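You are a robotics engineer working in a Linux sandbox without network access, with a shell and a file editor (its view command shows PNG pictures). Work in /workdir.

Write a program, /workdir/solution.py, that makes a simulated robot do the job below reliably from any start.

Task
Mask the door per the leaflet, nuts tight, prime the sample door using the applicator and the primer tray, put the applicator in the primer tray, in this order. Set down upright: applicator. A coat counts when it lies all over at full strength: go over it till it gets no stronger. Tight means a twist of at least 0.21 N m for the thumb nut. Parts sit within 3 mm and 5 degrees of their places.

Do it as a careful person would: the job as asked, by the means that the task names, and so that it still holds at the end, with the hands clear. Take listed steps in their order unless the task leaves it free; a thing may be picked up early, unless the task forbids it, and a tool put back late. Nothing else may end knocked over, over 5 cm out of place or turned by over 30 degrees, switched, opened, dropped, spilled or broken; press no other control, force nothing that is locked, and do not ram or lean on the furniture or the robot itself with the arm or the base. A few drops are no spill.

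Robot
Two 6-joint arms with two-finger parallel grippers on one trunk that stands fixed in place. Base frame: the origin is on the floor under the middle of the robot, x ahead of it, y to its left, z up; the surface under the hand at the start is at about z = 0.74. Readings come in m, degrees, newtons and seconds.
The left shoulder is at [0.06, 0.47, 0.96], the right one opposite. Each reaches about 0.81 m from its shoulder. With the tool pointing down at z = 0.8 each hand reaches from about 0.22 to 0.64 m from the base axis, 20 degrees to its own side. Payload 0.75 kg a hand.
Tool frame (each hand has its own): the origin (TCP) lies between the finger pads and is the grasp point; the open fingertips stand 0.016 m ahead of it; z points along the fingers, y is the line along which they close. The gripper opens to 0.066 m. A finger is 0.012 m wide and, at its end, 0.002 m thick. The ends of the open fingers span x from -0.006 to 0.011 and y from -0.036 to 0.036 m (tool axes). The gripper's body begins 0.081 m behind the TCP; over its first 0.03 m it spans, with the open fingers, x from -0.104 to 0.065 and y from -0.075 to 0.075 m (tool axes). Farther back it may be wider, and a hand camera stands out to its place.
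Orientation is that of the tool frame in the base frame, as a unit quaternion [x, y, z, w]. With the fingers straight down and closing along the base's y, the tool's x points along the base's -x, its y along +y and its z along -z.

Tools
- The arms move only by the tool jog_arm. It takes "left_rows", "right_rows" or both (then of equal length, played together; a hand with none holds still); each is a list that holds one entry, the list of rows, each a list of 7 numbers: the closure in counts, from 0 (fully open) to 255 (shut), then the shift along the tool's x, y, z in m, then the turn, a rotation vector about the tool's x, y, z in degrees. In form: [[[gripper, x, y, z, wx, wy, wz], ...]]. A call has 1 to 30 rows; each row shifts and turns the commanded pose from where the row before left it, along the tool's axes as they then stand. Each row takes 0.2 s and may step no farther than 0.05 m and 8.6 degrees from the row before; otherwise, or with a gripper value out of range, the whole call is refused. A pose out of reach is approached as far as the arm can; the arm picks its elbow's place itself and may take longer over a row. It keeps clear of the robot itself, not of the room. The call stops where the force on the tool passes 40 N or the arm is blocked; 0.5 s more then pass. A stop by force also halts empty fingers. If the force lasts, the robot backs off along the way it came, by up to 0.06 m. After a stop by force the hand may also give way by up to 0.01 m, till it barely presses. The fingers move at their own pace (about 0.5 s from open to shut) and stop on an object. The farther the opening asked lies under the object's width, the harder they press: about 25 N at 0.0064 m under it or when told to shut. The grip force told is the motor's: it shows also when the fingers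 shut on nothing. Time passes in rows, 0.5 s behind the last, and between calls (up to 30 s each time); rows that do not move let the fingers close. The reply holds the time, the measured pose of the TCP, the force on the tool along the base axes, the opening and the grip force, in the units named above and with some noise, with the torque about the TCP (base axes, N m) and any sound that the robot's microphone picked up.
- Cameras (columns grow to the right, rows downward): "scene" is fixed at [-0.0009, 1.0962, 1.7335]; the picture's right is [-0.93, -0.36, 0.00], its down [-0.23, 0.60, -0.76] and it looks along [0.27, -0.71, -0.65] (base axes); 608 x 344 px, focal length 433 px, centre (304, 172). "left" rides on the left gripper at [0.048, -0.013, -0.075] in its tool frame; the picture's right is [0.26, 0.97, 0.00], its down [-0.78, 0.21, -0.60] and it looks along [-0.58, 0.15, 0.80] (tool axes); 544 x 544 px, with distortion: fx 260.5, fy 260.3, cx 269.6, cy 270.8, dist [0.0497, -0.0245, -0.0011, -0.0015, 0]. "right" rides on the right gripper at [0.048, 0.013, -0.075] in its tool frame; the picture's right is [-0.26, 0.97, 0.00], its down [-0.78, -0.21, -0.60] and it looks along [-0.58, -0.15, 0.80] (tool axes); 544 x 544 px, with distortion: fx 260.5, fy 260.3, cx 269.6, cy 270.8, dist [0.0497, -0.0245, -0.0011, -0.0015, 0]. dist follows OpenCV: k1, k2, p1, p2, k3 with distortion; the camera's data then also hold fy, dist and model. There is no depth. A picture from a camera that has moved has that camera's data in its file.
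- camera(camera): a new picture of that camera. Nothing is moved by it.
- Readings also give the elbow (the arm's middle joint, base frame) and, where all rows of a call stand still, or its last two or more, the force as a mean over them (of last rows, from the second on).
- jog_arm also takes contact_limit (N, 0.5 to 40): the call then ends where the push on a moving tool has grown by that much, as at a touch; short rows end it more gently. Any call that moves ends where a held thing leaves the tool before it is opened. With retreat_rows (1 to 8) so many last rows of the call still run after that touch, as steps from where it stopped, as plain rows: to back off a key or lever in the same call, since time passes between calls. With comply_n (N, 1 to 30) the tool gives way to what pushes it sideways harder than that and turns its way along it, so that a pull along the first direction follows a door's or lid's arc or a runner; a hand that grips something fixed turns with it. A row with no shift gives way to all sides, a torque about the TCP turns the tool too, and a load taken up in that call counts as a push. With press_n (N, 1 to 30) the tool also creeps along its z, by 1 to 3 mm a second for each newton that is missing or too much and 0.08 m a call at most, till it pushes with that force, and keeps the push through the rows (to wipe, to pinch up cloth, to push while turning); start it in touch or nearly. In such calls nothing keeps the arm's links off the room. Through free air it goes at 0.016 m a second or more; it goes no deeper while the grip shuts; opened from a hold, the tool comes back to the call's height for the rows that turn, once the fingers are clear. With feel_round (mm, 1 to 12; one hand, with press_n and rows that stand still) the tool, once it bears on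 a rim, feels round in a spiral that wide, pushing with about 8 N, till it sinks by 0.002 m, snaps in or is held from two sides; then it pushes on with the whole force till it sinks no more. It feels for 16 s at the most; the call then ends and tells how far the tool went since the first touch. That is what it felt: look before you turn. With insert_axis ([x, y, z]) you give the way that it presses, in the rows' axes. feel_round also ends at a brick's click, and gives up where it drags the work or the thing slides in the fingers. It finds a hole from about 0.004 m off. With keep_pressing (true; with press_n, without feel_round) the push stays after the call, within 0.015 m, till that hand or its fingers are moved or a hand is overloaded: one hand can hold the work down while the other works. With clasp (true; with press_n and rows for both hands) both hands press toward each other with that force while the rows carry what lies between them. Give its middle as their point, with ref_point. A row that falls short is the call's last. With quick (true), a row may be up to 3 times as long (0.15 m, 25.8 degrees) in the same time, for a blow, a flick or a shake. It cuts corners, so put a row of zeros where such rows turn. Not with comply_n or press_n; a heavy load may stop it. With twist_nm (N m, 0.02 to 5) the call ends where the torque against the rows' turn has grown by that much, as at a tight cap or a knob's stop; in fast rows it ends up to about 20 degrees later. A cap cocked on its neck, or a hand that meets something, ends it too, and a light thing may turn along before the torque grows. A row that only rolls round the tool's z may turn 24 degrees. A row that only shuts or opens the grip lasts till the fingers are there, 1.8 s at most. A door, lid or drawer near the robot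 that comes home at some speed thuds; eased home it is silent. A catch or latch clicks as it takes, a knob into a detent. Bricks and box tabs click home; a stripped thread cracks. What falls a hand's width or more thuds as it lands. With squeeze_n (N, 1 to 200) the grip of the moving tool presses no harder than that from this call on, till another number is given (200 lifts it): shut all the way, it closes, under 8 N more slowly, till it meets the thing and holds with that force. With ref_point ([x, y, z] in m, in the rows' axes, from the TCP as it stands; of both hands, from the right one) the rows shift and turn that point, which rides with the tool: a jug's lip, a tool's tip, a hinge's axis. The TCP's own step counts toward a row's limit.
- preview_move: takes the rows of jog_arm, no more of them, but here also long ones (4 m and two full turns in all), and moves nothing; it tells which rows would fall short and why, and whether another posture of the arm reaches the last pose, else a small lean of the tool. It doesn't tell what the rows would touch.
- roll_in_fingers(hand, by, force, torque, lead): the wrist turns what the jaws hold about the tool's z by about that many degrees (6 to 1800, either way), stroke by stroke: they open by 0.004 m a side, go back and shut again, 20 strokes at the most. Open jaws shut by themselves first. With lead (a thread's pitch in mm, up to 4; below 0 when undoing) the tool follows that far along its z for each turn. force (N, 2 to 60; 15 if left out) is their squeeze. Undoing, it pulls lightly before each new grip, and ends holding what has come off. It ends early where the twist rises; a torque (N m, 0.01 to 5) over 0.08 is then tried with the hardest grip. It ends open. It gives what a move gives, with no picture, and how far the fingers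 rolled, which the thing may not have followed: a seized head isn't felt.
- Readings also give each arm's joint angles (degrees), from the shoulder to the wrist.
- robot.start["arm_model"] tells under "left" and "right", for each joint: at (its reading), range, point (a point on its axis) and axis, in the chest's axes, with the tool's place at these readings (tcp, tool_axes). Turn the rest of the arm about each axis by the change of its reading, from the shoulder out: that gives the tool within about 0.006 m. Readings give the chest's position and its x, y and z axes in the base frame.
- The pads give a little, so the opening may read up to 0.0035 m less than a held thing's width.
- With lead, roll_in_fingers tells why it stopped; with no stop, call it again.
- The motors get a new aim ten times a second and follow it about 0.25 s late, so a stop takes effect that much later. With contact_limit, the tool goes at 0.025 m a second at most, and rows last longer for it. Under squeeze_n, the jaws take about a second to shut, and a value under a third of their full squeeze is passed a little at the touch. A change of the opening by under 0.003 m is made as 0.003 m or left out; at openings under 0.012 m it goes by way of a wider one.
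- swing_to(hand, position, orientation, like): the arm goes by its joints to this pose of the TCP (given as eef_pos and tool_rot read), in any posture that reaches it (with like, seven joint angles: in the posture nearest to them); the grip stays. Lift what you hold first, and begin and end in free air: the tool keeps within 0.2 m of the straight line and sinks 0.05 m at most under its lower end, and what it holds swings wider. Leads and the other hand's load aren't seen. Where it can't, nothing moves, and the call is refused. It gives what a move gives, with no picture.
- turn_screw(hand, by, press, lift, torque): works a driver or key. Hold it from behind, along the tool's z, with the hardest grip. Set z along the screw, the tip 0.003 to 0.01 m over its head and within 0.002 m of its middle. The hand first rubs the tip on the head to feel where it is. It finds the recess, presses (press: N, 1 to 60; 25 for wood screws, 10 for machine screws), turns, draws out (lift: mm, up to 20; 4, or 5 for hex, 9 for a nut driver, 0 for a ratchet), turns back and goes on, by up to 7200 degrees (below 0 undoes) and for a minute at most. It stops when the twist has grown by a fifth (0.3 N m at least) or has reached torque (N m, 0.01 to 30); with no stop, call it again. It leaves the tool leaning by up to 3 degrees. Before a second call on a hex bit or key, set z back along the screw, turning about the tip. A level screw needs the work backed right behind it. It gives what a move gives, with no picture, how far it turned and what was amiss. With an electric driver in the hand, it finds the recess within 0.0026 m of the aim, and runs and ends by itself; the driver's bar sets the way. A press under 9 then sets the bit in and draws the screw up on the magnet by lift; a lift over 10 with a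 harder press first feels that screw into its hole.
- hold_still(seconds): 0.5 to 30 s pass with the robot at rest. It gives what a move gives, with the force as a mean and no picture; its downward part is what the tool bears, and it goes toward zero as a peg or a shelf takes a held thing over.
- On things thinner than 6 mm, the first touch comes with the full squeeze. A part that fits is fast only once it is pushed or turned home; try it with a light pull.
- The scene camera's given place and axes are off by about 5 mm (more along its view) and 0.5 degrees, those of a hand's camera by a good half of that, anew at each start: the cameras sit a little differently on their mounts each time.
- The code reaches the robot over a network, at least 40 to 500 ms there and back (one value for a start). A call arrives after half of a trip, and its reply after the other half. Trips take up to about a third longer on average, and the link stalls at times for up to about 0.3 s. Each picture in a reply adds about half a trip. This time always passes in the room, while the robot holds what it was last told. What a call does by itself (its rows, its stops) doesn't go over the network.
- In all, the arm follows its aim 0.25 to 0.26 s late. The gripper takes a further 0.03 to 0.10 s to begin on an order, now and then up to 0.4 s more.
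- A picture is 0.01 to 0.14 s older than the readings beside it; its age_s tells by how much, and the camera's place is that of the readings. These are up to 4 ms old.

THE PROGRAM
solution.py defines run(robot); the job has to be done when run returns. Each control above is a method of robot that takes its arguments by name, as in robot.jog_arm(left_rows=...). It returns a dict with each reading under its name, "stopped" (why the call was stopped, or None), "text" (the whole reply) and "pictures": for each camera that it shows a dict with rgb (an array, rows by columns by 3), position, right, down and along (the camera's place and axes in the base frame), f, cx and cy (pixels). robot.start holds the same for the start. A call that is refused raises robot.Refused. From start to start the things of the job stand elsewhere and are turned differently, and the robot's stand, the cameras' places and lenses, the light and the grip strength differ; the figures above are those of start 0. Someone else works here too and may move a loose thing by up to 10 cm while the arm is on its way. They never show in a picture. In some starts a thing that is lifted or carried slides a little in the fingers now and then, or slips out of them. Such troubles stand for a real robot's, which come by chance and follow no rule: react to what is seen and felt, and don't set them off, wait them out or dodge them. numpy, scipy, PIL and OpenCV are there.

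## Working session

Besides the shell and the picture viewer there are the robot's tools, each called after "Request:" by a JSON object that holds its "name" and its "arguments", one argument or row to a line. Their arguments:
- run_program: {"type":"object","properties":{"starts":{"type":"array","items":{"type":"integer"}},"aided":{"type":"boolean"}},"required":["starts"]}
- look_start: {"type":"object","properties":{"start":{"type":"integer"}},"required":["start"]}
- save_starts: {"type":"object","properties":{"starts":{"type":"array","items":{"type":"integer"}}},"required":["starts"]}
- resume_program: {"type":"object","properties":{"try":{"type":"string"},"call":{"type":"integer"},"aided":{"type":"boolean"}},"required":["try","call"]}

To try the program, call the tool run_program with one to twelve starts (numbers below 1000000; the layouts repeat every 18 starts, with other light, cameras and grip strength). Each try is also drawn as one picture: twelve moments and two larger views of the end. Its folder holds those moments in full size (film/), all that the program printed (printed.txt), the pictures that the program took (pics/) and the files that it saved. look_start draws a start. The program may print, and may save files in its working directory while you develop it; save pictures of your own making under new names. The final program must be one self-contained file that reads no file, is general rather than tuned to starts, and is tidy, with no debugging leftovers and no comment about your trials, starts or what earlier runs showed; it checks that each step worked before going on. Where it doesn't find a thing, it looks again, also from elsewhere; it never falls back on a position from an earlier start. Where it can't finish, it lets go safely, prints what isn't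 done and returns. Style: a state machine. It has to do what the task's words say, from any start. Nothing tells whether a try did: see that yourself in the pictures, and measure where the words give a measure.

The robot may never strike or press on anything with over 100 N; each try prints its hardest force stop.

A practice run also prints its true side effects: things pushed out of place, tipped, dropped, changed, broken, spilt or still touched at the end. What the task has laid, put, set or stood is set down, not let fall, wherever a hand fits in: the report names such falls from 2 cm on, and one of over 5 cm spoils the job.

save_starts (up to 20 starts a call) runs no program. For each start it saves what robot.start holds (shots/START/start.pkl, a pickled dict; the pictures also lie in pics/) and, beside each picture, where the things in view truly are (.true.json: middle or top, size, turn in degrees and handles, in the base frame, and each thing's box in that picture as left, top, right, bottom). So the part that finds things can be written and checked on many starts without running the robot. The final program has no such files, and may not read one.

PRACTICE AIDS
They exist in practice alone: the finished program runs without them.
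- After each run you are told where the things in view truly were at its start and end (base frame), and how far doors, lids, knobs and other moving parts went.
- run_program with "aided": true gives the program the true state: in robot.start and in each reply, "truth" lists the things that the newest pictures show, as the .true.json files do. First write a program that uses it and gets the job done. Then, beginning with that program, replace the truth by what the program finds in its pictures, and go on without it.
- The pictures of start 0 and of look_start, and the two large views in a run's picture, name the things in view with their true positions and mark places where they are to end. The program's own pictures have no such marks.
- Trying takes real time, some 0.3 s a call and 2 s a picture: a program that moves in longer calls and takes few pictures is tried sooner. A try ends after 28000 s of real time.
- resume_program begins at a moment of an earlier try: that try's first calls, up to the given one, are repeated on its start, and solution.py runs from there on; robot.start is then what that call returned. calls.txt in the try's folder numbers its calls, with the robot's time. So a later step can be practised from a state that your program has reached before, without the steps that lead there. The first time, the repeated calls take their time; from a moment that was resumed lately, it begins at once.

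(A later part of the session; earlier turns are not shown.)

Request:
{"name": "run_program", "arguments": {
  "starts": [78,79,80,81,82,83,84,85,86,87,88,89]
}}

```text
start 78: the program ran to its end; ended at 1317 s after 454 calls; force stops 0; side effects: none; picture: runs/029_start78/film.png
truly, at the start (base frame, m): end shield middle [0.433, 0.186, 0.75], turned -90.0 degrees; side shield middle [0.416, 0.311, 0.751], turned -164.0 degrees; end shield middle [0.489, -0.215, 0.75], turned -92.0 degrees; side shield middle [0.457, 0.487, 0.751], turned -23.0 degrees; thumb nut middle [0.275, -0.035, 0.754], turned -79.0 degrees; thumb nut middle [0.319, -0.178, 0.754], turned 54.0 degrees; applicator middle [0.372, -0.415, 0.769], turned 8.0 degrees; sample door middle [0.445, -0.02, 0.761], turned -90.0 degrees; primer tray middle [0.742, -0.313, 0.749], turned -95.0 degrees; mask tray top [0.742, -0.313, 0.744], turned -95.0 degrees; leaflet middle [0.71, 0.089, 0.873], turned -81.0 degrees
truly, at the end (base frame, m): end shield middle [0.445, 0.079, 0.781], turned -90.0 degrees; side shield middle [0.529, -0.02, 0.781], turned -90.0 degrees; end shield middle [0.444, -0.12, 0.781], turned -90.0 degrees; side shield middle [0.362, -0.021, 0.781], turned 90.0 degrees; thumb nut middle [0.337, -0.02, 0.79], turned 136.0 degrees; thumb nut middle [0.553, -0.02, 0.79], turned -46.0 degrees; applicator middle [0.745, -0.312, 0.779], turned -79.0 degrees; sample door middle [0.445, -0.02, 0.761], turned -90.0 degrees; primer tray middle [0.742, -0.313, 0.749], turned -95.0 degrees; mask tray top [0.742, -0.313, 0.744], turned -95.0 degrees
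the far thumb nut is down and resists with 0.26 N m
the near thumb nut is down and resists with 0.23 N m

start 79: the program ran to its end; ended at 1272 s after 476 calls; force stops 0; side effects: none; picture: runs/029_start79/film.png
truly, at the start (base frame, m): end shield middle [0.483, 0.262, 0.75], turned -91.0 degrees; side shield middle [0.49, 0.371, 0.751], turned -5.0 degrees; end shield middle [0.44, -0.104, 0.75], turned -90.0 degrees; side shield middle [0.498, 0.532, 0.751], turned -8.0 degrees; thumb nut middle [0.372, -0.303, 0.754], turned -108.0 degrees; thumb nut middle [0.312, -0.275, 0.754], turned 54.0 degrees; applicator middle [0.452, -0.185, 0.769], turned -6.0 degrees; sample door middle [0.445, 0.08, 0.761], turned -90.0 degrees; primer tray middle [0.551, -0.314, 0.749], turned -115.0 degrees; mask tray top [0.551, -0.314, 0.744], turned -115.0 degrees
truly, at the end (base frame, m): end shield middle [0.446, 0.179, 0.781], turned -90.0 degrees; side shield middle [0.529, 0.079, 0.781], turned -90.0 degrees; end shield middle [0.444, -0.021, 0.781], turned -90.0 degrees; side shield middle [0.362, 0.079, 0.781], turned 90.0 degrees; thumb nut middle [0.553, 0.08, 0.79], turned 34.0 degrees; thumb nut middle [0.337, 0.08, 0.79], turned -49.0 degrees; applicator middle [0.555, -0.313, 0.779], turned 80.0 degrees; sample door middle [0.445, 0.08, 0.761], turned -90.0 degrees; primer tray middle [0.551, -0.314, 0.749], turned -115.0 degrees; mask tray top [0.551, -0.314, 0.744], turned -115.0 degrees
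the far thumb nut is down and resists with 0.24 N m
the near thumb nut is down and resists with 0.28 N m

start 80: the program ran to its end; ended at 1762 s after 787 calls; force stops 1, the hardest at 40 N; side effects: none; picture: runs/029_start80/film.png
truly, at the start (base frame, m): end shield middle [0.58, 0.229, 0.75], turned -92.0 degrees; side shield middle [0.443, 0.337, 0.751], turned 8.0 degrees; end shield middle [0.478, -0.176, 0.75], turned -82.0 degrees; side shield middle [0.514, 0.522, 0.751], turned -176.0 degrees; thumb nut middle [0.404, -0.412, 0.754], turned -160.0 degrees; thumb nut middle [0.462, -0.271, 0.754], turned -46.0 degrees; applicator middle [0.497, -0.4, 0.769], turned -87.0 degrees; sample door middle [0.495, 0.03, 0.761], turned -90.0 degrees; primer tray middle [0.655, -0.4, 0.749], turned 41.0 degrees; mask tray top [0.655, -0.4, 0.744], turned 41.0 degrees
truly, at the end (base frame, m): end shield middle [0.496, 0.129, 0.781], turned -90.0 degrees; side shield middle [0.578, 0.029, 0.781], turned -90.0 degrees; end shield middle [0.495, -0.069, 0.781], turned -90.0 degrees; side shield middle [0.411, 0.03, 0.781], turned 90.0 degrees; thumb nut middle [0.387, 0.03, 0.79], turned -26.0 degrees; thumb nut middle [0.603, 0.03, 0.79], turned -12.0 degrees; applicator middle [0.506, 0.06, 0.793], turned -90.0 degrees; sample door middle [0.495, 0.03, 0.761], turned -90.0 degrees; primer tray middle [0.655, -0.4, 0.749], turned 41.0 degrees; mask tray top [0.655, -0.4, 0.744], turned 41.0 degrees
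the far thumb nut is down and resists with 0.32 N m
the near thumb nut is down and resists with 0.38 N m
wipe: the applicator is not where it was
wipe: no applicator has been found
wipe: no applicator has been found
wipe: no applicator has been found
wipe: no applicator has been found
wipe: no applicator has been found
not done: priming the door
not done: putting the applicator in the tray

start 81: the program ran to its end; ended at 1264 s after 503 calls; force stops 0; side effects: none; picture: runs/029_start81/film.png
truly, at the start (base frame, m): end shield middle [0.472, 0.288, 0.75], turned -107.0 degrees; side shield middle [0.558, 0.403, 0.751], turned 0.0 degrees; end shield middle [0.294, -0.251, 0.75], turned -179.0 degrees; side shield middle [0.456, 0.522, 0.751], turned 1.0 degrees; thumb nut middle [0.373, -0.22, 0.754], turned 160.0 degrees; thumb nut middle [0.429, -0.241, 0.754], turned -79.0 degrees; applicator middle [0.394, -0.119, 0.769], turned 72.0 degrees; sample door middle [0.445, 0.08, 0.761], turned -90.0 degrees; primer tray middle [0.536, -0.305, 0.749], turned 73.0 degrees; mask tray top [0.536, -0.305, 0.744], turned 73.0 degrees
truly, at the end (base frame, m): end shield middle [0.444, 0.18, 0.781], turned -90.0 degrees; side shield middle [0.529, 0.08, 0.781], turned -90.0 degrees; end shield middle [0.446, -0.02, 0.781], turned -90.0 degrees; side shield middle [0.362, 0.08, 0.781], turned 90.0 degrees; thumb nut middle [0.337, 0.08, 0.79], turned 41.0 degrees; thumb nut middle [0.553, 0.08, 0.79], turned -64.0 degrees; applicator middle [0.539, -0.306, 0.779], turned 88.0 degrees; sample door middle [0.445, 0.08, 0.761], turned -90.0 degrees; primer tray middle [0.537, -0.305, 0.749], turned 73.0 degrees; mask tray top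 [0.537, -0.305, 0.744], turned 73.0 degrees
mount: the left arm was stopped: stopped in row 10 (left hand): the held thing left the tool; the commanded pose is now the measured one
the far thumb nut is down and resists with 0.22 N m
the near thumb nut is down and resists with 0.28 N m

start 82: the program ran to its end; ended at 1389 s after 468 calls; force stops 0; side effects: none; picture: runs/029_start82/film.png
truly, at the start (base frame, m): end shield middle [0.384, 0.291, 0.75], turned -90.0 degrees; side shield middle [0.465, 0.384, 0.751], turned -1.0 degrees; end shield middle [0.422, -0.128, 0.75], turned -89.0 degrees; side shield middle [0.457, 0.526, 0.751], turned -22.0 degrees; thumb nut middle [0.31, -0.056, 0.754], turned 17.0 degrees; thumb nut middle [0.6, -0.228, 0.754], turned -94.0 degrees; applicator middle [0.318, -0.241, 0.769], turned 140.0 degrees; sample door middle [0.445, 0.08, 0.761], turned -90.0 degrees; primer tray middle [0.508, -0.232, 0.749], turned 93.0 degrees; mask tray top [0.508, -0.232, 0.744], turned 93.0 degrees; leaflet middle [0.714, 0.178, 0.873], turned -91.0 degrees
truly, at the end (base frame, m): end shield middle [0.446, 0.18, 0.781], turned -90.0 degrees; side shield middle [0.529, 0.079, 0.781], turned -90.0 degrees; end shield middle [0.444, -0.021, 0.781], turned -90.0 degrees; side shield middle [0.362, 0.079, 0.781], turned 90.0 degrees; thumb nut middle [0.553, 0.08, 0.79], turned 69.0 degrees; thumb nut middle [0.337, 0.08, 0.79], turned 156.0 degrees; applicator middle [0.511, -0.23, 0.779], turned 92.0 degrees; sample door middle [0.445, 0.08, 0.761], turned -90.0 degrees; primer tray middle [0.508, -0.232, 0.749], turned 93.0 degrees; mask tray top [0.508, -0.232, 0.744], turned 93.0 degrees
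mount: the thumb nut is not where it was
the far thumb nut is down and resists with 0.22 N m
the near thumb nut is down and resists with 0.29 N m

start 83: the program ran to its end; ended at 1991 s after 861 calls; force stops 2, the hardest at 40 N; side effects: none; picture: runs/029_start83/film.png
truly, at the start (base frame, m): end shield middle [0.5, 0.224, 0.75], turned -97.0 degrees; side shield middle [0.552, 0.328, 0.751], turned 2.0 degrees; end shield middle [0.461, -0.17, 0.75], turned -101.0 degrees; side shield middle [0.584, 0.53, 0.751], turned -2.0 degrees; thumb nut middle [0.603, -0.262, 0.754], turned 112.0 degrees; thumb nut middle [0.607, -0.382, 0.754], turned 3.0 degrees; applicator middle [0.362, -0.284, 0.769], turned -123.0 degrees; sample door middle [0.495, 0.03, 0.761], turned -90.0 degrees; primer tray middle [0.489, -0.316, 0.749], turned 88.0 degrees; mask tray top [0.489, -0.316, 0.744], turned 88.0 degrees
truly, at the end (base frame, m): end shield middle [0.494, 0.13, 0.781], turned -90.0 degrees; side shield middle [0.579, 0.029, 0.781], turned -90.0 degrees; end shield middle [0.494, -0.071, 0.781], turned -90.0 degrees; side shield middle [0.412, 0.029, 0.781], turned 90.0 degrees; thumb nut middle [0.387, 0.03, 0.79], turned 126.0 degrees; thumb nut middle [0.603, 0.03, 0.79], turned -58.0 degrees; applicator middle [0.48, 0.05, 0.793], turned 90.0 degrees; sample door middle [0.495, 0.03, 0.761], turned -90.0 degrees; primer tray middle [0.489, -0.316, 0.749], turned 88.0 degrees; mask tray top [0.489, -0.316, 0.744], turned 88.0 degrees
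calibrate: the right hand has not seen the door often enough
the far thumb nut is down and resists with 0.34 N m
the near thumb nut is down and resists with 0.39 N m
stow: the applicator is not where it was
stow: no applicator has been found
stow: no applicator has been found
stow: no applicator has been found
stow: no applicator has been found
stow: no applicator has been found
not done: putting the applicator in the tray

start 84: the program ran to its end; ended at 1313 s after 472 calls; force stops 0; side effects: none; picture: runs/029_start84/film.png
truly, at the start (base frame, m): end shield middle [0.459, 0.318, 0.75], turned -94.0 degrees; side shield middle [0.477, 0.415, 0.751], turned 4.0 degrees; end shield middle [0.448, -0.094, 0.75], turned -90.0 degrees; side shield middle [0.496, 0.605, 0.751], turned 50.0 degrees; thumb nut middle [0.274, 0.035, 0.754], turned -19.0 degrees; thumb nut middle [0.327, -0.023, 0.754], turned -165.0 degrees; applicator middle [0.352, -0.206, 0.769], turned 38.0 degrees; sample door middle [0.445, 0.13, 0.761], turned -90.0 degrees; primer tray middle [0.431, -0.313, 0.749], turned 91.0 degrees; mask tray top [0.431, -0.313, 0.744], turned 91.0 degrees
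truly, at the end (base frame, m): end shield middle [0.445, 0.229, 0.781], turned -90.0 degrees; side shield middle [0.362, 0.129, 0.781], turned 90.0 degrees; end shield middle [0.445, 0.03, 0.781], turned -90.0 degrees; side shield middle [0.529, 0.129, 0.781], turned -90.0 degrees; thumb nut middle [0.553, 0.13, 0.79], turned 21.0 degrees; thumb nut middle [0.337, 0.13, 0.79], turned 115.0 degrees; applicator middle [0.432, -0.313, 0.779], turned 105.0 degrees; sample door middle [0.445, 0.13, 0.761], turned -90.0 degrees; primer tray middle [0.432, -0.313, 0.749], turned 91.0 degrees; mask tray top [0.432, -0.313, 0.744], turned 91.0 degrees
the far thumb nut is down and resists with 0.23 N m
the near thumb nut is down and resists with 0.26 N m

start 85: the program ran to its end; ended at 1502 s after 496 calls; force stops 0; side effects: none; picture: runs/029_start85/film.png
truly, at the start (base frame, m): end shield middle [0.434, 0.273, 0.75], turned 81.0 degrees; side shield middle [0.414, 0.38, 0.751], turned -2.0 degrees; end shield middle [0.428, -0.134, 0.75], turned -96.0 degrees; side shield middle [0.403, 0.553, 0.751], turned -34.0 degrees; thumb nut middle [0.27, -0.325, 0.754], turned 170.0 degrees; thumb nut middle [0.534, -0.212, 0.754], turned -130.0 degrees; applicator middle [0.544, -0.316, 0.769], turned 135.0 degrees; sample door middle [0.445, 0.08, 0.761], turned -90.0 degrees; primer tray middle [0.407, -0.361, 0.749], turned 106.0 degrees; mask tray top [0.407, -0.361, 0.744], turned 106.0 degrees; leaflet middle [0.715, 0.092, 0.873], turned -81.0 degrees
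truly, at the end (base frame, m): end shield middle [0.445, 0.179, 0.781], turned 90.0 degrees; side shield middle [0.361, 0.079, 0.781], turned 90.0 degrees; end shield middle [0.444, -0.021, 0.781], turned -90.0 degrees; side shield middle [0.528, 0.08, 0.781], turned -90.0 degrees; thumb nut middle [0.337, 0.08, 0.79], turned 26.0 degrees; thumb nut middle [0.553, 0.08, 0.79], turned -94.0 degrees; applicator middle [0.408, -0.36, 0.779], turned -44.0 degrees; sample door middle [0.445, 0.08, 0.761], turned -90.0 degrees; primer tray middle [0.407, -0.361, 0.749], turned 106.0 degrees; mask tray top [0.407, -0.361, 0.744], turned 106.0 degrees
mount: the end shield is not where it was
the far thumb nut is down and resists with 0.21 N m
the near thumb nut is down and resists with 0.24 N m

start 86: the program ran to its end; ended at 1280 s after 494 calls; force stops 0; side effects: none; picture: runs/029_start86/film.png
truly, at the start (base frame, m): end shield middle [0.415, 0.309, 0.75], turned -88.0 degrees; side shield middle [0.423, 0.408, 0.751], turned 2.0 degrees; end shield middle [0.506, -0.125, 0.75], turned -93.0 degrees; side shield middle [0.477, 0.595, 0.751], turned -57.0 degrees; thumb nut middle [0.467, -0.269, 0.754], turned 73.0 degrees; thumb nut middle [0.472, -0.359, 0.754], turned 159.0 degrees; applicator middle [0.308, -0.162, 0.769], turned -87.0 degrees; sample door middle [0.445, 0.13, 0.761], turned -90.0 degrees; primer tray middle [0.625, -0.27, 0.749], turned -79.0 degrees; mask tray top [0.625, -0.27, 0.744], turned -79.0 degrees
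truly, at the end (base frame, m): end shield middle [0.445, 0.23, 0.781], turned -90.0 degrees; side shield middle [0.362, 0.129, 0.781], turned 90.0 degrees; end shield middle [0.445, 0.03, 0.781], turned -90.0 degrees; side shield middle [0.529, 0.13, 0.781], turned -90.0 degrees; thumb nut middle [0.553, 0.13, 0.79], turned 6.0 degrees; thumb nut middle [0.337, 0.13, 0.79], turned -25.0 degrees; applicator middle [0.629, -0.268, 0.779], turned 163.0 degrees; sample door middle [0.445, 0.13, 0.761], turned -90.0 degrees; primer tray middle [0.625, -0.27, 0.749], turned -79.0 degrees; mask tray top [0.625, -0.27, 0.744], turned -79.0 degrees
the far thumb nut is down and resists with 0.21 N m
the near thumb nut is down and resists with 0.32 N m

start 87: the program ran to its end; ended at 1095 s after 405 calls; force stops 0; side effects: none; picture: runs/029_start87/film.png
truly, at the start (base frame, m): end shield middle [0.401, 0.278, 0.75], turned -89.0 degrees; side shield middle [0.367, 0.363, 0.751], turned -2.0 degrees; end shield middle [0.424, -0.203, 0.75], turned 2.0 degrees; side shield middle [0.456, 0.532, 0.751], turned 21.0 degrees; thumb nut middle [0.32, -0.265, 0.754], turned -144.0 degrees; thumb nut middle [0.344, -0.195, 0.754], turned -19.0 degrees; applicator middle [0.32, -0.406, 0.769], turned 94.0 degrees; sample door middle [0.395, 0.08, 0.761], turned -90.0 degrees; primer tray middle [0.552, -0.225, 0.749], turned 170.0 degrees; mask tray top [0.552, -0.225, 0.744], turned 170.0 degrees
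truly, at the end (base frame, m): end shield middle [0.394, 0.18, 0.781], turned -90.0 degrees; side shield middle [0.311, 0.08, 0.781], turned 90.0 degrees; end shield middle [0.396, -0.019, 0.781], turned 90.0 degrees; side shield middle [0.479, 0.079, 0.781], turned -90.0 degrees; thumb nut middle [0.287, 0.08, 0.79], turned 52.0 degrees; thumb nut middle [0.503, 0.08, 0.79], turned 30.0 degrees; applicator middle [0.554, -0.224, 0.779], turned -100.0 degrees; sample door middle [0.395, 0.08, 0.761], turned -90.0 degrees; primer tray middle [0.552, -0.225, 0.749], turned 170.0 degrees; mask tray top [0.552, -0.225, 0.744], turned 170.0 degrees
the far thumb nut is down and resists with 0.29 N m
the near thumb nut is down and resists with 0.26 N m

start 88: the program ran to its end; ended at 1219 s after 419 calls; force stops 0; side effects: none; picture: runs/029_start88/film.png
truly, at the start (base frame, m): end shield middle [0.378, 0.206, 0.75], turned 97.0 degrees; side shield middle [0.426, 0.313, 0.751], turned 4.0 degrees; end shield middle [0.425, -0.162, 0.75], turned -84.0 degrees; side shield middle [0.392, 0.498, 0.751], turned 47.0 degrees; thumb nut middle [0.388, -0.273, 0.754], turned 26.0 degrees; thumb nut middle [0.348, -0.398, 0.754], turned 167.0 degrees; applicator middle [0.24, -0.158, 0.769], turned -26.0 degrees; sample door middle [0.395, 0.03, 0.761], turned -90.0 degrees; primer tray middle [0.499, -0.289, 0.749], turned -117.0 degrees; mask tray top [0.499, -0.289, 0.744], turned -117.0 degrees; leaflet middle [0.694, 0.044, 0.873], turned -96.0 degrees
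truly, at the end (base frame, m): end shield middle [0.395, 0.13, 0.781], turned 90.0 degrees; side shield middle [0.312, 0.029, 0.781], turned 90.0 degrees; end shield middle [0.394, -0.07, 0.781], turned -90.0 degrees; side shield middle [0.479, 0.029, 0.781], turned -90.0 degrees; thumb nut middle [0.503, 0.03, 0.79], turned 80.0 degrees; thumb nut middle [0.287, 0.03, 0.79], turned 56.0 degrees; applicator middle [0.5, -0.284, 0.779], turned -88.0 degrees; sample door middle [0.395, 0.03, 0.761], turned -90.0 degrees; primer tray middle [0.499, -0.288, 0.749], turned -117.0 degrees; mask tray top [0.499, -0.288, 0.744], turned -117.0 degrees
the far thumb nut is down and resists with 0.22 N m
the near thumb nut is down and resists with 0.31 N m

start 89: the program ran to its end; ended at 1524 s after 534 calls; force stops 1, the hardest at 40 N; side effects: none; picture: runs/029_start89/film.png
truly, at the start (base frame, m): end shield middle [0.516, 0.278, 0.75], turned -94.0 degrees; side shield middle [0.471, 0.368, 0.751], turned 2.0 degrees; end shield middle [0.49, -0.115, 0.75], turned -93.0 degrees; side shield middle [0.476, 0.553, 0.751], turned -54.0 degrees; thumb nut middle [0.302, 0.048, 0.754], turned -104.0 degrees; thumb nut middle [0.525, -0.398, 0.754], turned 11.0 degrees; applicator middle [0.325, -0.203, 0.769], turned 77.0 degrees; sample door middle [0.495, 0.08, 0.761], turned -90.0 degrees; primer tray middle [0.625, -0.232, 0.749], turned -90.0 degrees; mask tray top [0.625, -0.232, 0.744], turned -90.0 degrees
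truly, at the end (base frame, m): end shield middle [0.495, 0.18, 0.781], turned -90.0 degrees; side shield middle [0.411, 0.08, 0.781], turned 90.0 degrees; end shield middle [0.494, -0.02, 0.781], turned -90.0 degrees; side shield middle [0.579, 0.08, 0.781], turned -90.0 degrees; thumb nut middle [0.603, 0.08, 0.79], turned -89.0 degrees; thumb nut middle [0.387, 0.08, 0.79], turned -39.0 degrees; applicator middle [0.627, -0.23, 0.779], turned 166.0 degrees; sample door middle [0.495, 0.08, 0.761], turned -90.0 degrees; primer tray middle [0.626, -0.232, 0.749], turned -90.0 degrees; mask tray top [0.626, -0.232, 0.744], turned -90.0 degrees
the far thumb nut is down and resists with 0.42 N m
the near thumb nut is down and resists with 0.29 N m
```

```bash
cd /workdir && ls runs/029_start80/pics | tail -150 | head -40 | tr '\n' ' '; echo; grep -n "camera" runs/029_start80/calls.txt | sed -n '140,200p' | cut -c1-100 | head -5; awk 'NR>=440 && NR<=500' runs/029_start80/calls.txt | cut -c1-130; cat mont.py
```

```text
690_left.json 690_left.png 692_left.json 692_left.png 694_left.json 694_left.png 696_left.json 696_left.png 698_left.json 698_left.png 700_left.json 700_left.png 702_left.json 702_left.png 704_left.json 704_left.png 706_left.json 706_left.png 708_left.json 708_left.png 711_right.json 711_right.png 713_right.json 713_right.png 715_right.json 715_right.png 717_right.json 717_right.png 719_right.json 719_right.png 721_right.json 721_right.png 723_right.json 723_right.png 725_right.json 725_right.png 727_right.json 727_right.png 729_right.json 729_right.png 
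453:453 1155.8 s camera
454:454 1156.2 s camera
456:456 1159.9 s camera
460:460 1168.3 s camera
462:462 1175.1 s camera
440 1123.4 s jog_arm
441 1129.2 s jog_arm
442 1135.4 s jog_arm
443 1135.6 s camera
444 1140.4 s jog_arm
445 1140.6 s camera
446 1143.1 s jog_arm
447 1144.6 s jog_arm
448 1147.8 s jog_arm
449 1148.0 s camera
450 1152.5 s jog_arm
451 1152.8 s camera
452 1155.5 s jog_arm
453 1155.8 s camera
454 1156.2 s camera
455 1159.7 s jog_arm
456 1159.9 s camera
457 1162.5 s jog_arm
458 1164.8 s jog_arm
459 1168.0 s jog_arm
460 1168.3 s camera
461 1174.9 s jog_arm
462 1175.1 s camera
463 1177.8 s jog_arm
464 1178.1 s camera
465 1181.1 s jog_arm
466 1182.6 s jog_arm
467 1186.8 s jog_arm
468 1187.0 s camera
469 1192.4 s jog_arm
470 1198.6 s jog_arm
471 1198.8 s camera
472 1202.4 s jog_arm
473 1202.7 s camera
474 1204.9 s jog_arm
475 1205.1 s camera
476 1207.3 s jog_arm
477 1207.5 s camera
478 1209.9 s jog_arm
479 1210.1 s camera
480 1212.2 s jog_arm
481 1212.4 s camera
482 1214.2 s jog_arm
483 1218.3 s jog_arm
484 1218.6 s camera
485 1220.5 s jog_arm
486 1220.8 s camera
487 1223.1 s jog_arm
488 1223.3 s camera
489 1225.8 s jog_arm
490 1226.0 s camera
491 1228.5 s jog_arm
492 1228.7 s camera
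493 1237.2 s jog_arm
494 1237.5 s camera
495 1239.5 s jog_arm
496 1239.7 s camera
497 1242.2 s jog_arm
498 1242.5 s camera
499 1245.0 s jog_arm
500 1245.3 s camera
import sys, cv2, numpy as np, glob, os
def mont(files, out, cols=3, scale=1.0, flip=True):
    ims=[]
    for f in files:
        im=cv2.imread(f) if isinstance(f,str) else f
        if flip and im.shape[0]==im.shape[1]: im=im[::-1,::-1].copy()
        if scale!=1: im=cv2.resize(im,None,fx=scale,fy=scale,interpolation=cv2.INTER_CUBIC if scale>1 else cv2.INTER_AREA)
        if isinstance(f,str): cv2.putText(im,os.path.basename(f),(5,20),0,0.6,(0,0,255),2)
        ims.append(im)
    H=max(i.shape[0] for i in ims); W=max(i.shape[1] for i in ims)
    rows=(len(ims)+cols-1)//cols
    o=np.zeros((rows*H,cols*W,3),np.uint8)
    for k,im in enumerate(ims):
        o[k//cols*H:k//cols*H+im.shape[0],k%cols*W:k%cols*W+im.shape[1]]=im
    cv2.imwrite(out,o)
if __name__=='__main__':
    out,cols,scale=sys.argv[1],int(sys.argv[2]),float(sys.argv[3])
    mont(sys.argv[4:],out,cols,scale)
```

```bash
cd /workdir && P=runs/029_start80/pics; python mont.py view/a.png 3 0.8 $P/460_*.png $P/462_*.png $P/464_*.png $P/468_*.png $P/471_*.png $P/473_*.png; awk 'NR>=500' runs/029_start83/calls.txt | head -70 | tr '\n' ';' | sed 's/ s / /g'
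```

```text
500 1294.3 jog_arm;501 1294.6 camera;502 1296.8 jog_arm;503 1297.0 camera;504 1299.7 jog_arm;505 1299.9 camera;506 1302.0 jog_arm;507 1308.9 jog_arm;508 1315.6 jog_arm;509 1322.3 jog_arm;510 1327.9 jog_arm;511 1331.0 jog_arm;512 1331.3 camera;513 1331.8 camera;514 1336.1 jog_arm;515 1336.3 camera;516 1339.8 jog_arm;517 1340.0 camera;518 1342.4 jog_arm;519 1342.6 camera;520 1345.5 jog_arm;521 1345.7 camera;522 1348.0 jog_arm;523 1354.8 jog_arm;524 1361.6 jog_arm;525 1368.3 jog_arm;526 1373.8 jog_arm;527 1377.0 jog_arm;528 1377.3 camera;529 1377.9 camera;530 1381.8 jog_arm;531 1382.0 camera;532 1385.6 jog_arm;533 1385.8 camera;534 1390.2 jog_arm;535 1390.5 camera;536 1393.4 jog_arm;537 1393.6 camera;538 1397.0 jog_arm;539 1399.0 jog_arm;540 1403.1 jog_arm;541 1403.4 camera;542 1408.5 jog_arm;543 1415.4 jog_arm;544 1417.3 jog_arm;545 1417.5 camera;546 1424.5 jog_arm;547 1424.8 camera;548 1426.7 jog_arm;549 1427.0 camera;550 1429.3 jog_arm;551 1429.5 camera;552 1431.9 jog_arm;553 1432.2 camera;554 1434.6 jog_arm;555 1434.8 camera;556 1436.8 jog_arm;557 1440.5 jog_arm;558 1440.8 camera;559 1443.0 jog_arm;560 1443.2 camera;561 1445.6 jog_arm;562 1445.8 camera;563 1448.2 jog_arm;564 1448.5 camera;565 1450.4 jog_arm;566 1450.7 camera;567 1459.5 jog_arm;568 1459.8 camera;569 1461.9 jog_arm;[ WARN:0@0.016] global loadsave.cpp:275 findDecoder imread_('runs/029_start80/pics/460_*.png'): can't open/read file: check file path/integrity
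Traceback (most recent call last):
  File "/workdir/mont.py", line 18, in <module>
    mont(sys.argv[4:],out,cols,scale)
    ~~~~^^^^^^^^^^^^^^^^^^^^^^^^^^^^^
  File "/workdir/mont.py", line 6, in mont
    if flip and im.shape[0]==im.shape[1]: im=im[::-1,::-1].copy()
                ^^^^^^^^
AttributeError: 'NoneType' object has no attribute 'shape'
```

View /workdir/view/a.png

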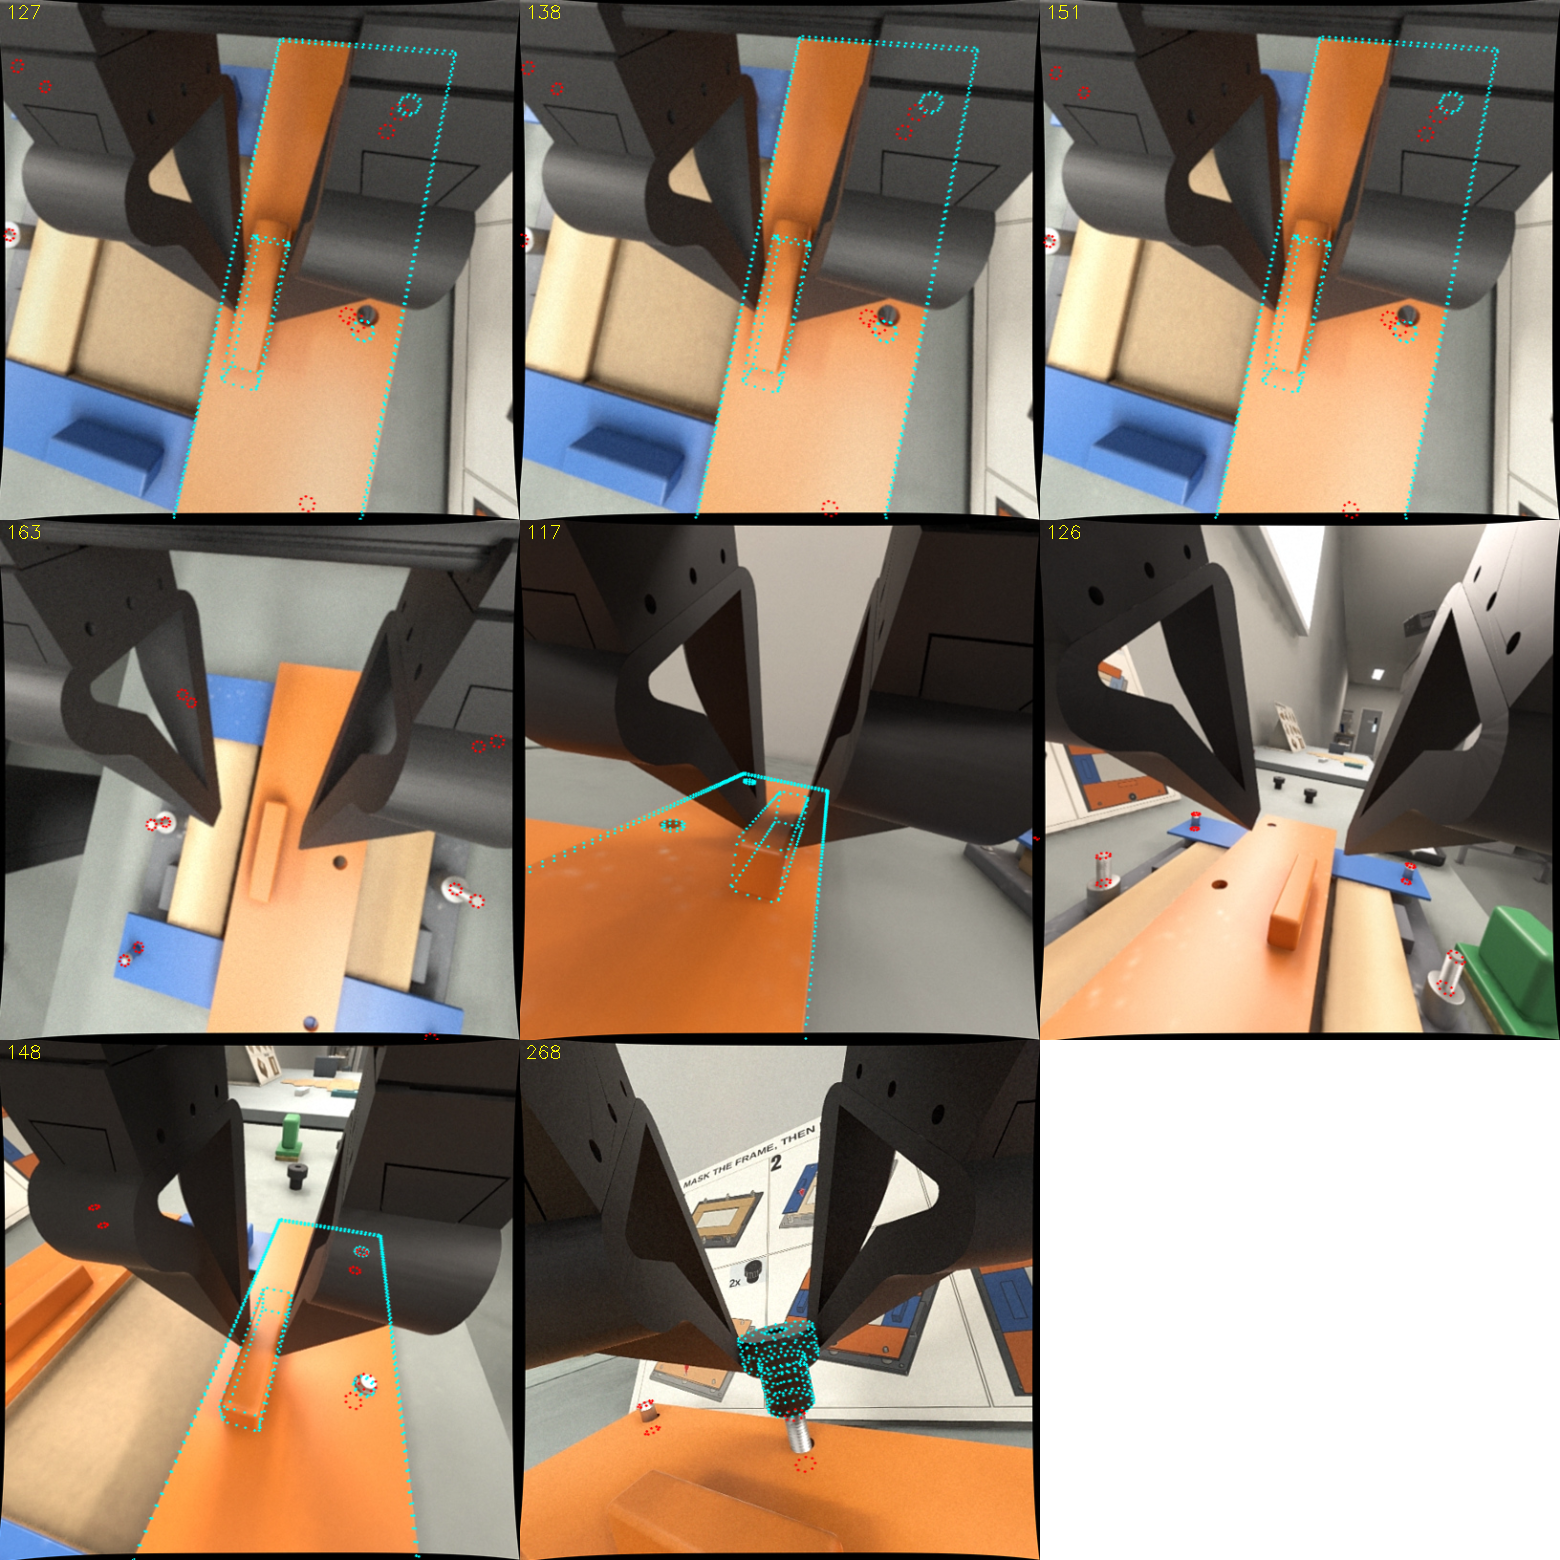

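```bash
cd /workdir && for s in 80 83; do ls runs/029_start$s/pics/*.png | xargs -n1 basename | tr '\n' ' ' | sed 's/.png//g; s/_left/l/g; s/_right/r/g'; echo; echo; done
```

```text
000l 000r 000_scene 006l 008l 011l 013l 016l 018l 021l 024l 026l 029l 032l 034l 036l 039l 041l 046r 048r 051r 053r 056r 058r 061r 063r 066r 068r 071r 073r 075r 078r 080r 084l 087l 093l 095l 097l 102l 105l 110l 114r 116r 119r 122r 124r 128r 130r 135r 140l 142l 145l 150l 153l 158l 161l 165l 167l 170l 174l 176l 178l 181l 183l 187l 192r 194r 197r 201r 203r 208r 210r 215r 217r 219r 224r 227r 229r 236r 238r 244r 246r 251r 258l 262l 265l 271l 275l 278l 282l 289l 293l 296l 302l 306l 309l 312l 316l 319l 322l 325l 330l 334l 337l 340l 345l 350l 353l 356l 359l 364l 370l 375l 379l 383l 388l 392l 397l 403l 408l 411l 416l 420l 423l 432l 436l 444l 449l 453l 457l 462l 466l 471l 476l 480l 483l 486l 490l 497r 499r 503r 505r 507r 508r 510r 514r 516r 518r 522r 526l 528l 530l 532l 534l 536l 539r 541r 543r 545r 547r 549r 551r 553r 555r 557r 560l 562l 564l 567l 569l 571l 573l 575l 577l 579l 582r 584r 586r 588r 590r 592r 594r 596r 598r 600r 603l 606l 608l 610l 612l 614l 616l 618l 620l 622l 625r 627r 629r 631r 633r 635r 637r 639r 641r 643r 647l 649l 651l 653l 655l 657l 659l 661l 663l 665l 668r 670r 672r 674r 676r 678r 680r 682r 684r 686r 690l 692l 694l 696l 698l 700l 702l 704l 706l 708l 711r 713r 715r 717r 719r 721r 723r 725r 727r 729r 732l 735l 737l 739l 741l 743l 745l 747l 749l 751l 754r 756r 758r 760r 762r 764r 766r 768r 770r 772r 775l 777l 779l 781l 784l 786l 788l 790l 792l 794l 797r 799r 801r 803r 805r 807r 809r 811r 813r 815r 818l 820l 822l 824l 826l 828l 831l 833l 835l 837l 840r 842r 844r 846r 848r 

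000l 000r 000_scene 006l 008l 011l 013l 016l 019l 021l 024l 026l 029l 032l 034l 037l 039l 041l 046r 048r 051r 053r 056r 059r 063r 066r 068r 071r 075r 077r 079r 082r 084r 087r 089r 091r 094r 096r 099r 101r 103r 105r 108r 112l 114l 118l 120l 122l 126l 129l 133l 137r 139r 143r 145r 147r 151r 153r 157r 162l 165l 169l 174l 176l 183l 185l 189l 193l 195l 198l 202l 204l 210l 213l 217l 221r 223r 226r 228r 230r 233r 235r 239r 241r 243r 248r 250r 252r 259r 261r 265r 272l 276l 280l 285l 289l 293l 296l 300l 303l 306l 309l 314l 317l 322l 325l 329l 332l 335l 338l 341l 345l 350l 354l 357l 363l 367l 371l 374l 377l 382l 385l 388l 391l 395l 398l 402l 406l 410l 413l 416l 420l 423l 426l 429l 432l 437l 440l 444l 453l 458l 464l 470l 476l 480l 484l 488l 494l 497l 500l 503l 506l 510l 514l 518l 524r 526r 529r 531r 533r 534r 536r 541r 544r 546r 550r 553l 555l 558l 560l 562l 570l 571l 573l 575l 577l 579l 586l 587l 590l 592l 594l 596l 600l 604r 606r 608r 610r 612r 614r 617l 619l 621l 623l 626l 628l 630l 632l 634l 636l 639r 641r 643r 645r 647r 649r 651r 653r 655r 657r 660l 662l 664l 666l 669l 671l 673l 675l 677l 679l 682r 684r 686r 688r 690r 692r 694r 696r 698r 700r 703l 705l 707l 709l 711l 714l 716l 718l 720l 722l 725r 727r 729r 731r 733r 735r 737r 739r 741r 743r 746l 748l 750l 752l 754l 756l 758l 760l 762l 764l 768r 770r 772r 774r 776r 778r 780r 782r 784r 786r 789l 791l 793l 795l 797l 799l 801l 803l 805l 807l 810r 812r 814r 817r 819r 821r 823r 825r 827r 829r 832l 834l 836l 838l 840l 842l 844l 846l 848l 850l 853r 855r 857r 859r 861r 863r 865r 868r 870r 872r 875l 877l 879l 881l 883l 885l 887l 889l 891l 893l 896r 898r 900r 902r 904r 906r 908r 910r 912r 914r 917l 919l 921l 923l 926l 
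```

```bash
cd /workdir && P=runs/029_start80/pics; Q=runs/029_start83/pics; python mont.py view/a.png 4 0.7 $P/518_right.png $P/522_right.png $P/526_left.png $P/528_left.png $Q/596_left.png $Q/600_left.png $Q/604_right.png $Q/606_right.png
```

```text
(no output)
```

View /workdir/view/a.png

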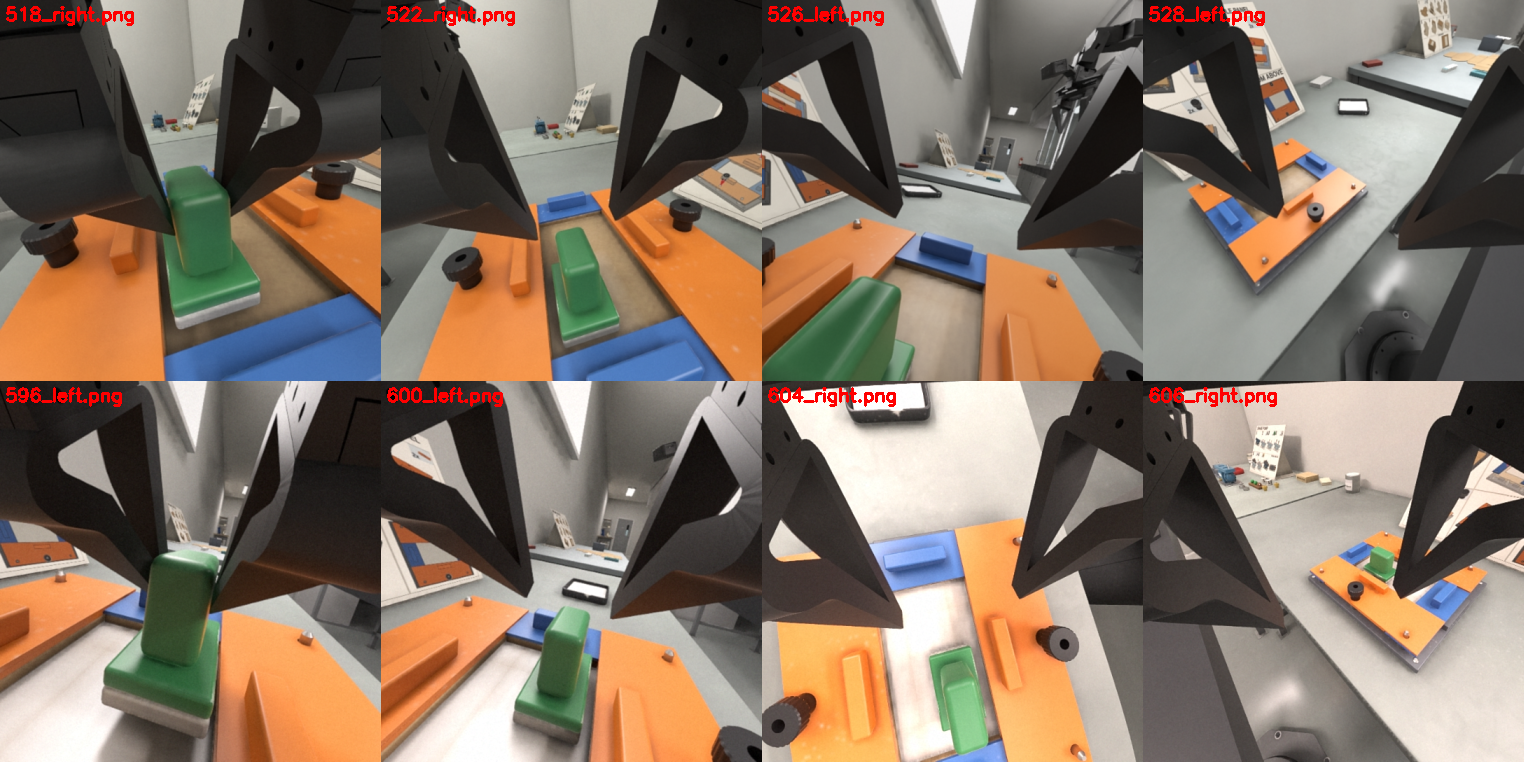

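```bash
cd /workdir && ls runs/029_start81/pics/*.png | xargs -n1 basename | tr '\n' ' ' | sed 's/.png//g; s/_left/l/g; s/_right/r/g' | cut -c1-600; echo; awk 'NR>=60 && NR<=190' runs/029_start81/calls.txt | tr '\n' ';' | sed 's/ s / /g; s/jog_arm/j/g; s/camera/c/g'; echo; grep -B3 -A3 "held thing" runs/025_start14/out.txt | cut -c1-200
```

```text
000l 000r 000_scene 006l 008l 011l 013l 016l 019l 022l 024l 027l 030l 032l 035l 037l 039l 042l 046r 048r 051r 054r 056r 059r 061r 065r 068r 070r 073r 075r 077r 080r 082r 086l 089l 093l 096l 098l 102l 104l 109l 113r 115r 118r 121r 123r 128r 130r 135r 138l 141l 150l 152l 154l 156l 158l 162r 164r 166r 168r 170r 174l 176l 180l 184l 186l 193l 195l 200l 202l 204l 207l 211l 213l 216l 218l 223l 226r 229r 232r 235r 237r 242r 245l 247l 252l 254l 256l 258l 260l 265l 269r 271r 274r 278r 280r 285r 287r 292r 298l 302l 306l 309l 313l 316l 320l 323l 327l 330l 334l 338l 341l 344l 347l 352l 355l 358l 362l 366l 

60 122.4 c;61 124.5 j;62 124.6 c;63 126.3 j;64 126.4 c;65 139.9 j;66 144.1 j;67 144.2 c;68 148.9 j;69 149.0 c;70 151.2 j;71 152.6 j;72 155.6 j;73 155.6 c;74 159.0 j;75 159.1 c;76 161.6 j;77 161.7 c;78 163.8 j;79 170.5 j;80 170.6 c;81 175.9 j;82 176.0 c;83 177.5 j;84 181.5 j;85 182.9 j;86 183.0 c;87 186.5 j;88 191.5 j;89 191.6 c;90 196.1 j;91 196.2 c;92 197.8 j;93 200.7 j;94 200.8 c;95 206.6 j;96 206.7 c;97 209.1 j;98 209.1 c;99 211.3 j;100 213.2 j;101 219.8 j;102 219.9 c;103 225.3 j;104 225.3 c;105 226.9 j;106 230.9 j;107 232.3 j;108 232.3 c;109 238.8 j;110 243.0 j;111 243.1 c;112 247.6 j;113 247.7 c;114 249.8 j;115 251.8 j;116 253.2 j;117 256.1 j;118 257.4 j;119 261.4 j;120 265.1 j;121 265.2 c;122 267.1 j;123 267.2 c;124 269.5 j;125 269.6 c;126 271.9 j;127 272.0 c;128 273.8 j;129 273.9 c;130 275.8 j;131 280.4 j;132 280.4 c;133 282.2 j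;134 282.2 c;135 284.4 j;136 284.5 c;137 286.7 j;138 286.7 c;139 288.6 j;140 288.7 c;141 298.1 j;142 302.5 j;143 302.6 c;144 307.1 j;145 307.2 c;146 309.3 j;147 310.7 j;148 313.7 j;149 313.8 c;150 320.8 j;151 322.0 j;152 322.1 c;153 324.5 j;154 324.6 c;155 326.9 j;156 328.9 j;157 330.9 j;158 332.8 j;159 339.4 j;160 339.5 c;161 345.3 j;162 345.4 c;163 346.9 j;164 350.9 j;165 352.3 j;166 352.4 c;167 358.2 j;168 358.2 c;169 362.6 j;170 362.7 c;171 364.2 j;172 367.2 j;173 367.3 c;174 374.2 j;175 375.7 j;176 375.8 c;177 378.4 j;178 378.4 c;179 380.6 j;180 387.2 j;181 387.3 c;182 393.0 j;183 393.1 c;184 394.7 j;185 398.7 j;186 400.0 j;187 400.1 c;188 410.6 j;189 415.2 j;190 415.3 c;
 134 take side shield left lean -7 head 0 at [-21.14 278.74  -1.39] 2
 136   check side shield [-0.35  0.15  0.95 -0.6   0.41 -0.26] 175 0.98 1.00
 138   check side shield [-0.44 -0.31  0.62 -0.82 -0.    0.01] 119 0.98 1.00
 141 STOP stopped in row 5 (left hand): the held thing left the tool; the commanded pose is now the measured one [[0.4, -1.0, -0.8]]
 141 !! mount: the left arm was stopped: stopped in row 5 (left hand): the held thing left the tool; the commanded pose is now the measured one
 141 == RECOVER real 569 cpu 67 sim 365
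 143 == SURVEY real 572 cpu 68 sim 371
 164   check side shield [-1.22  1.92 -1.4   1.12 -0.17  0.2 ] 645 0.90 1.00
```

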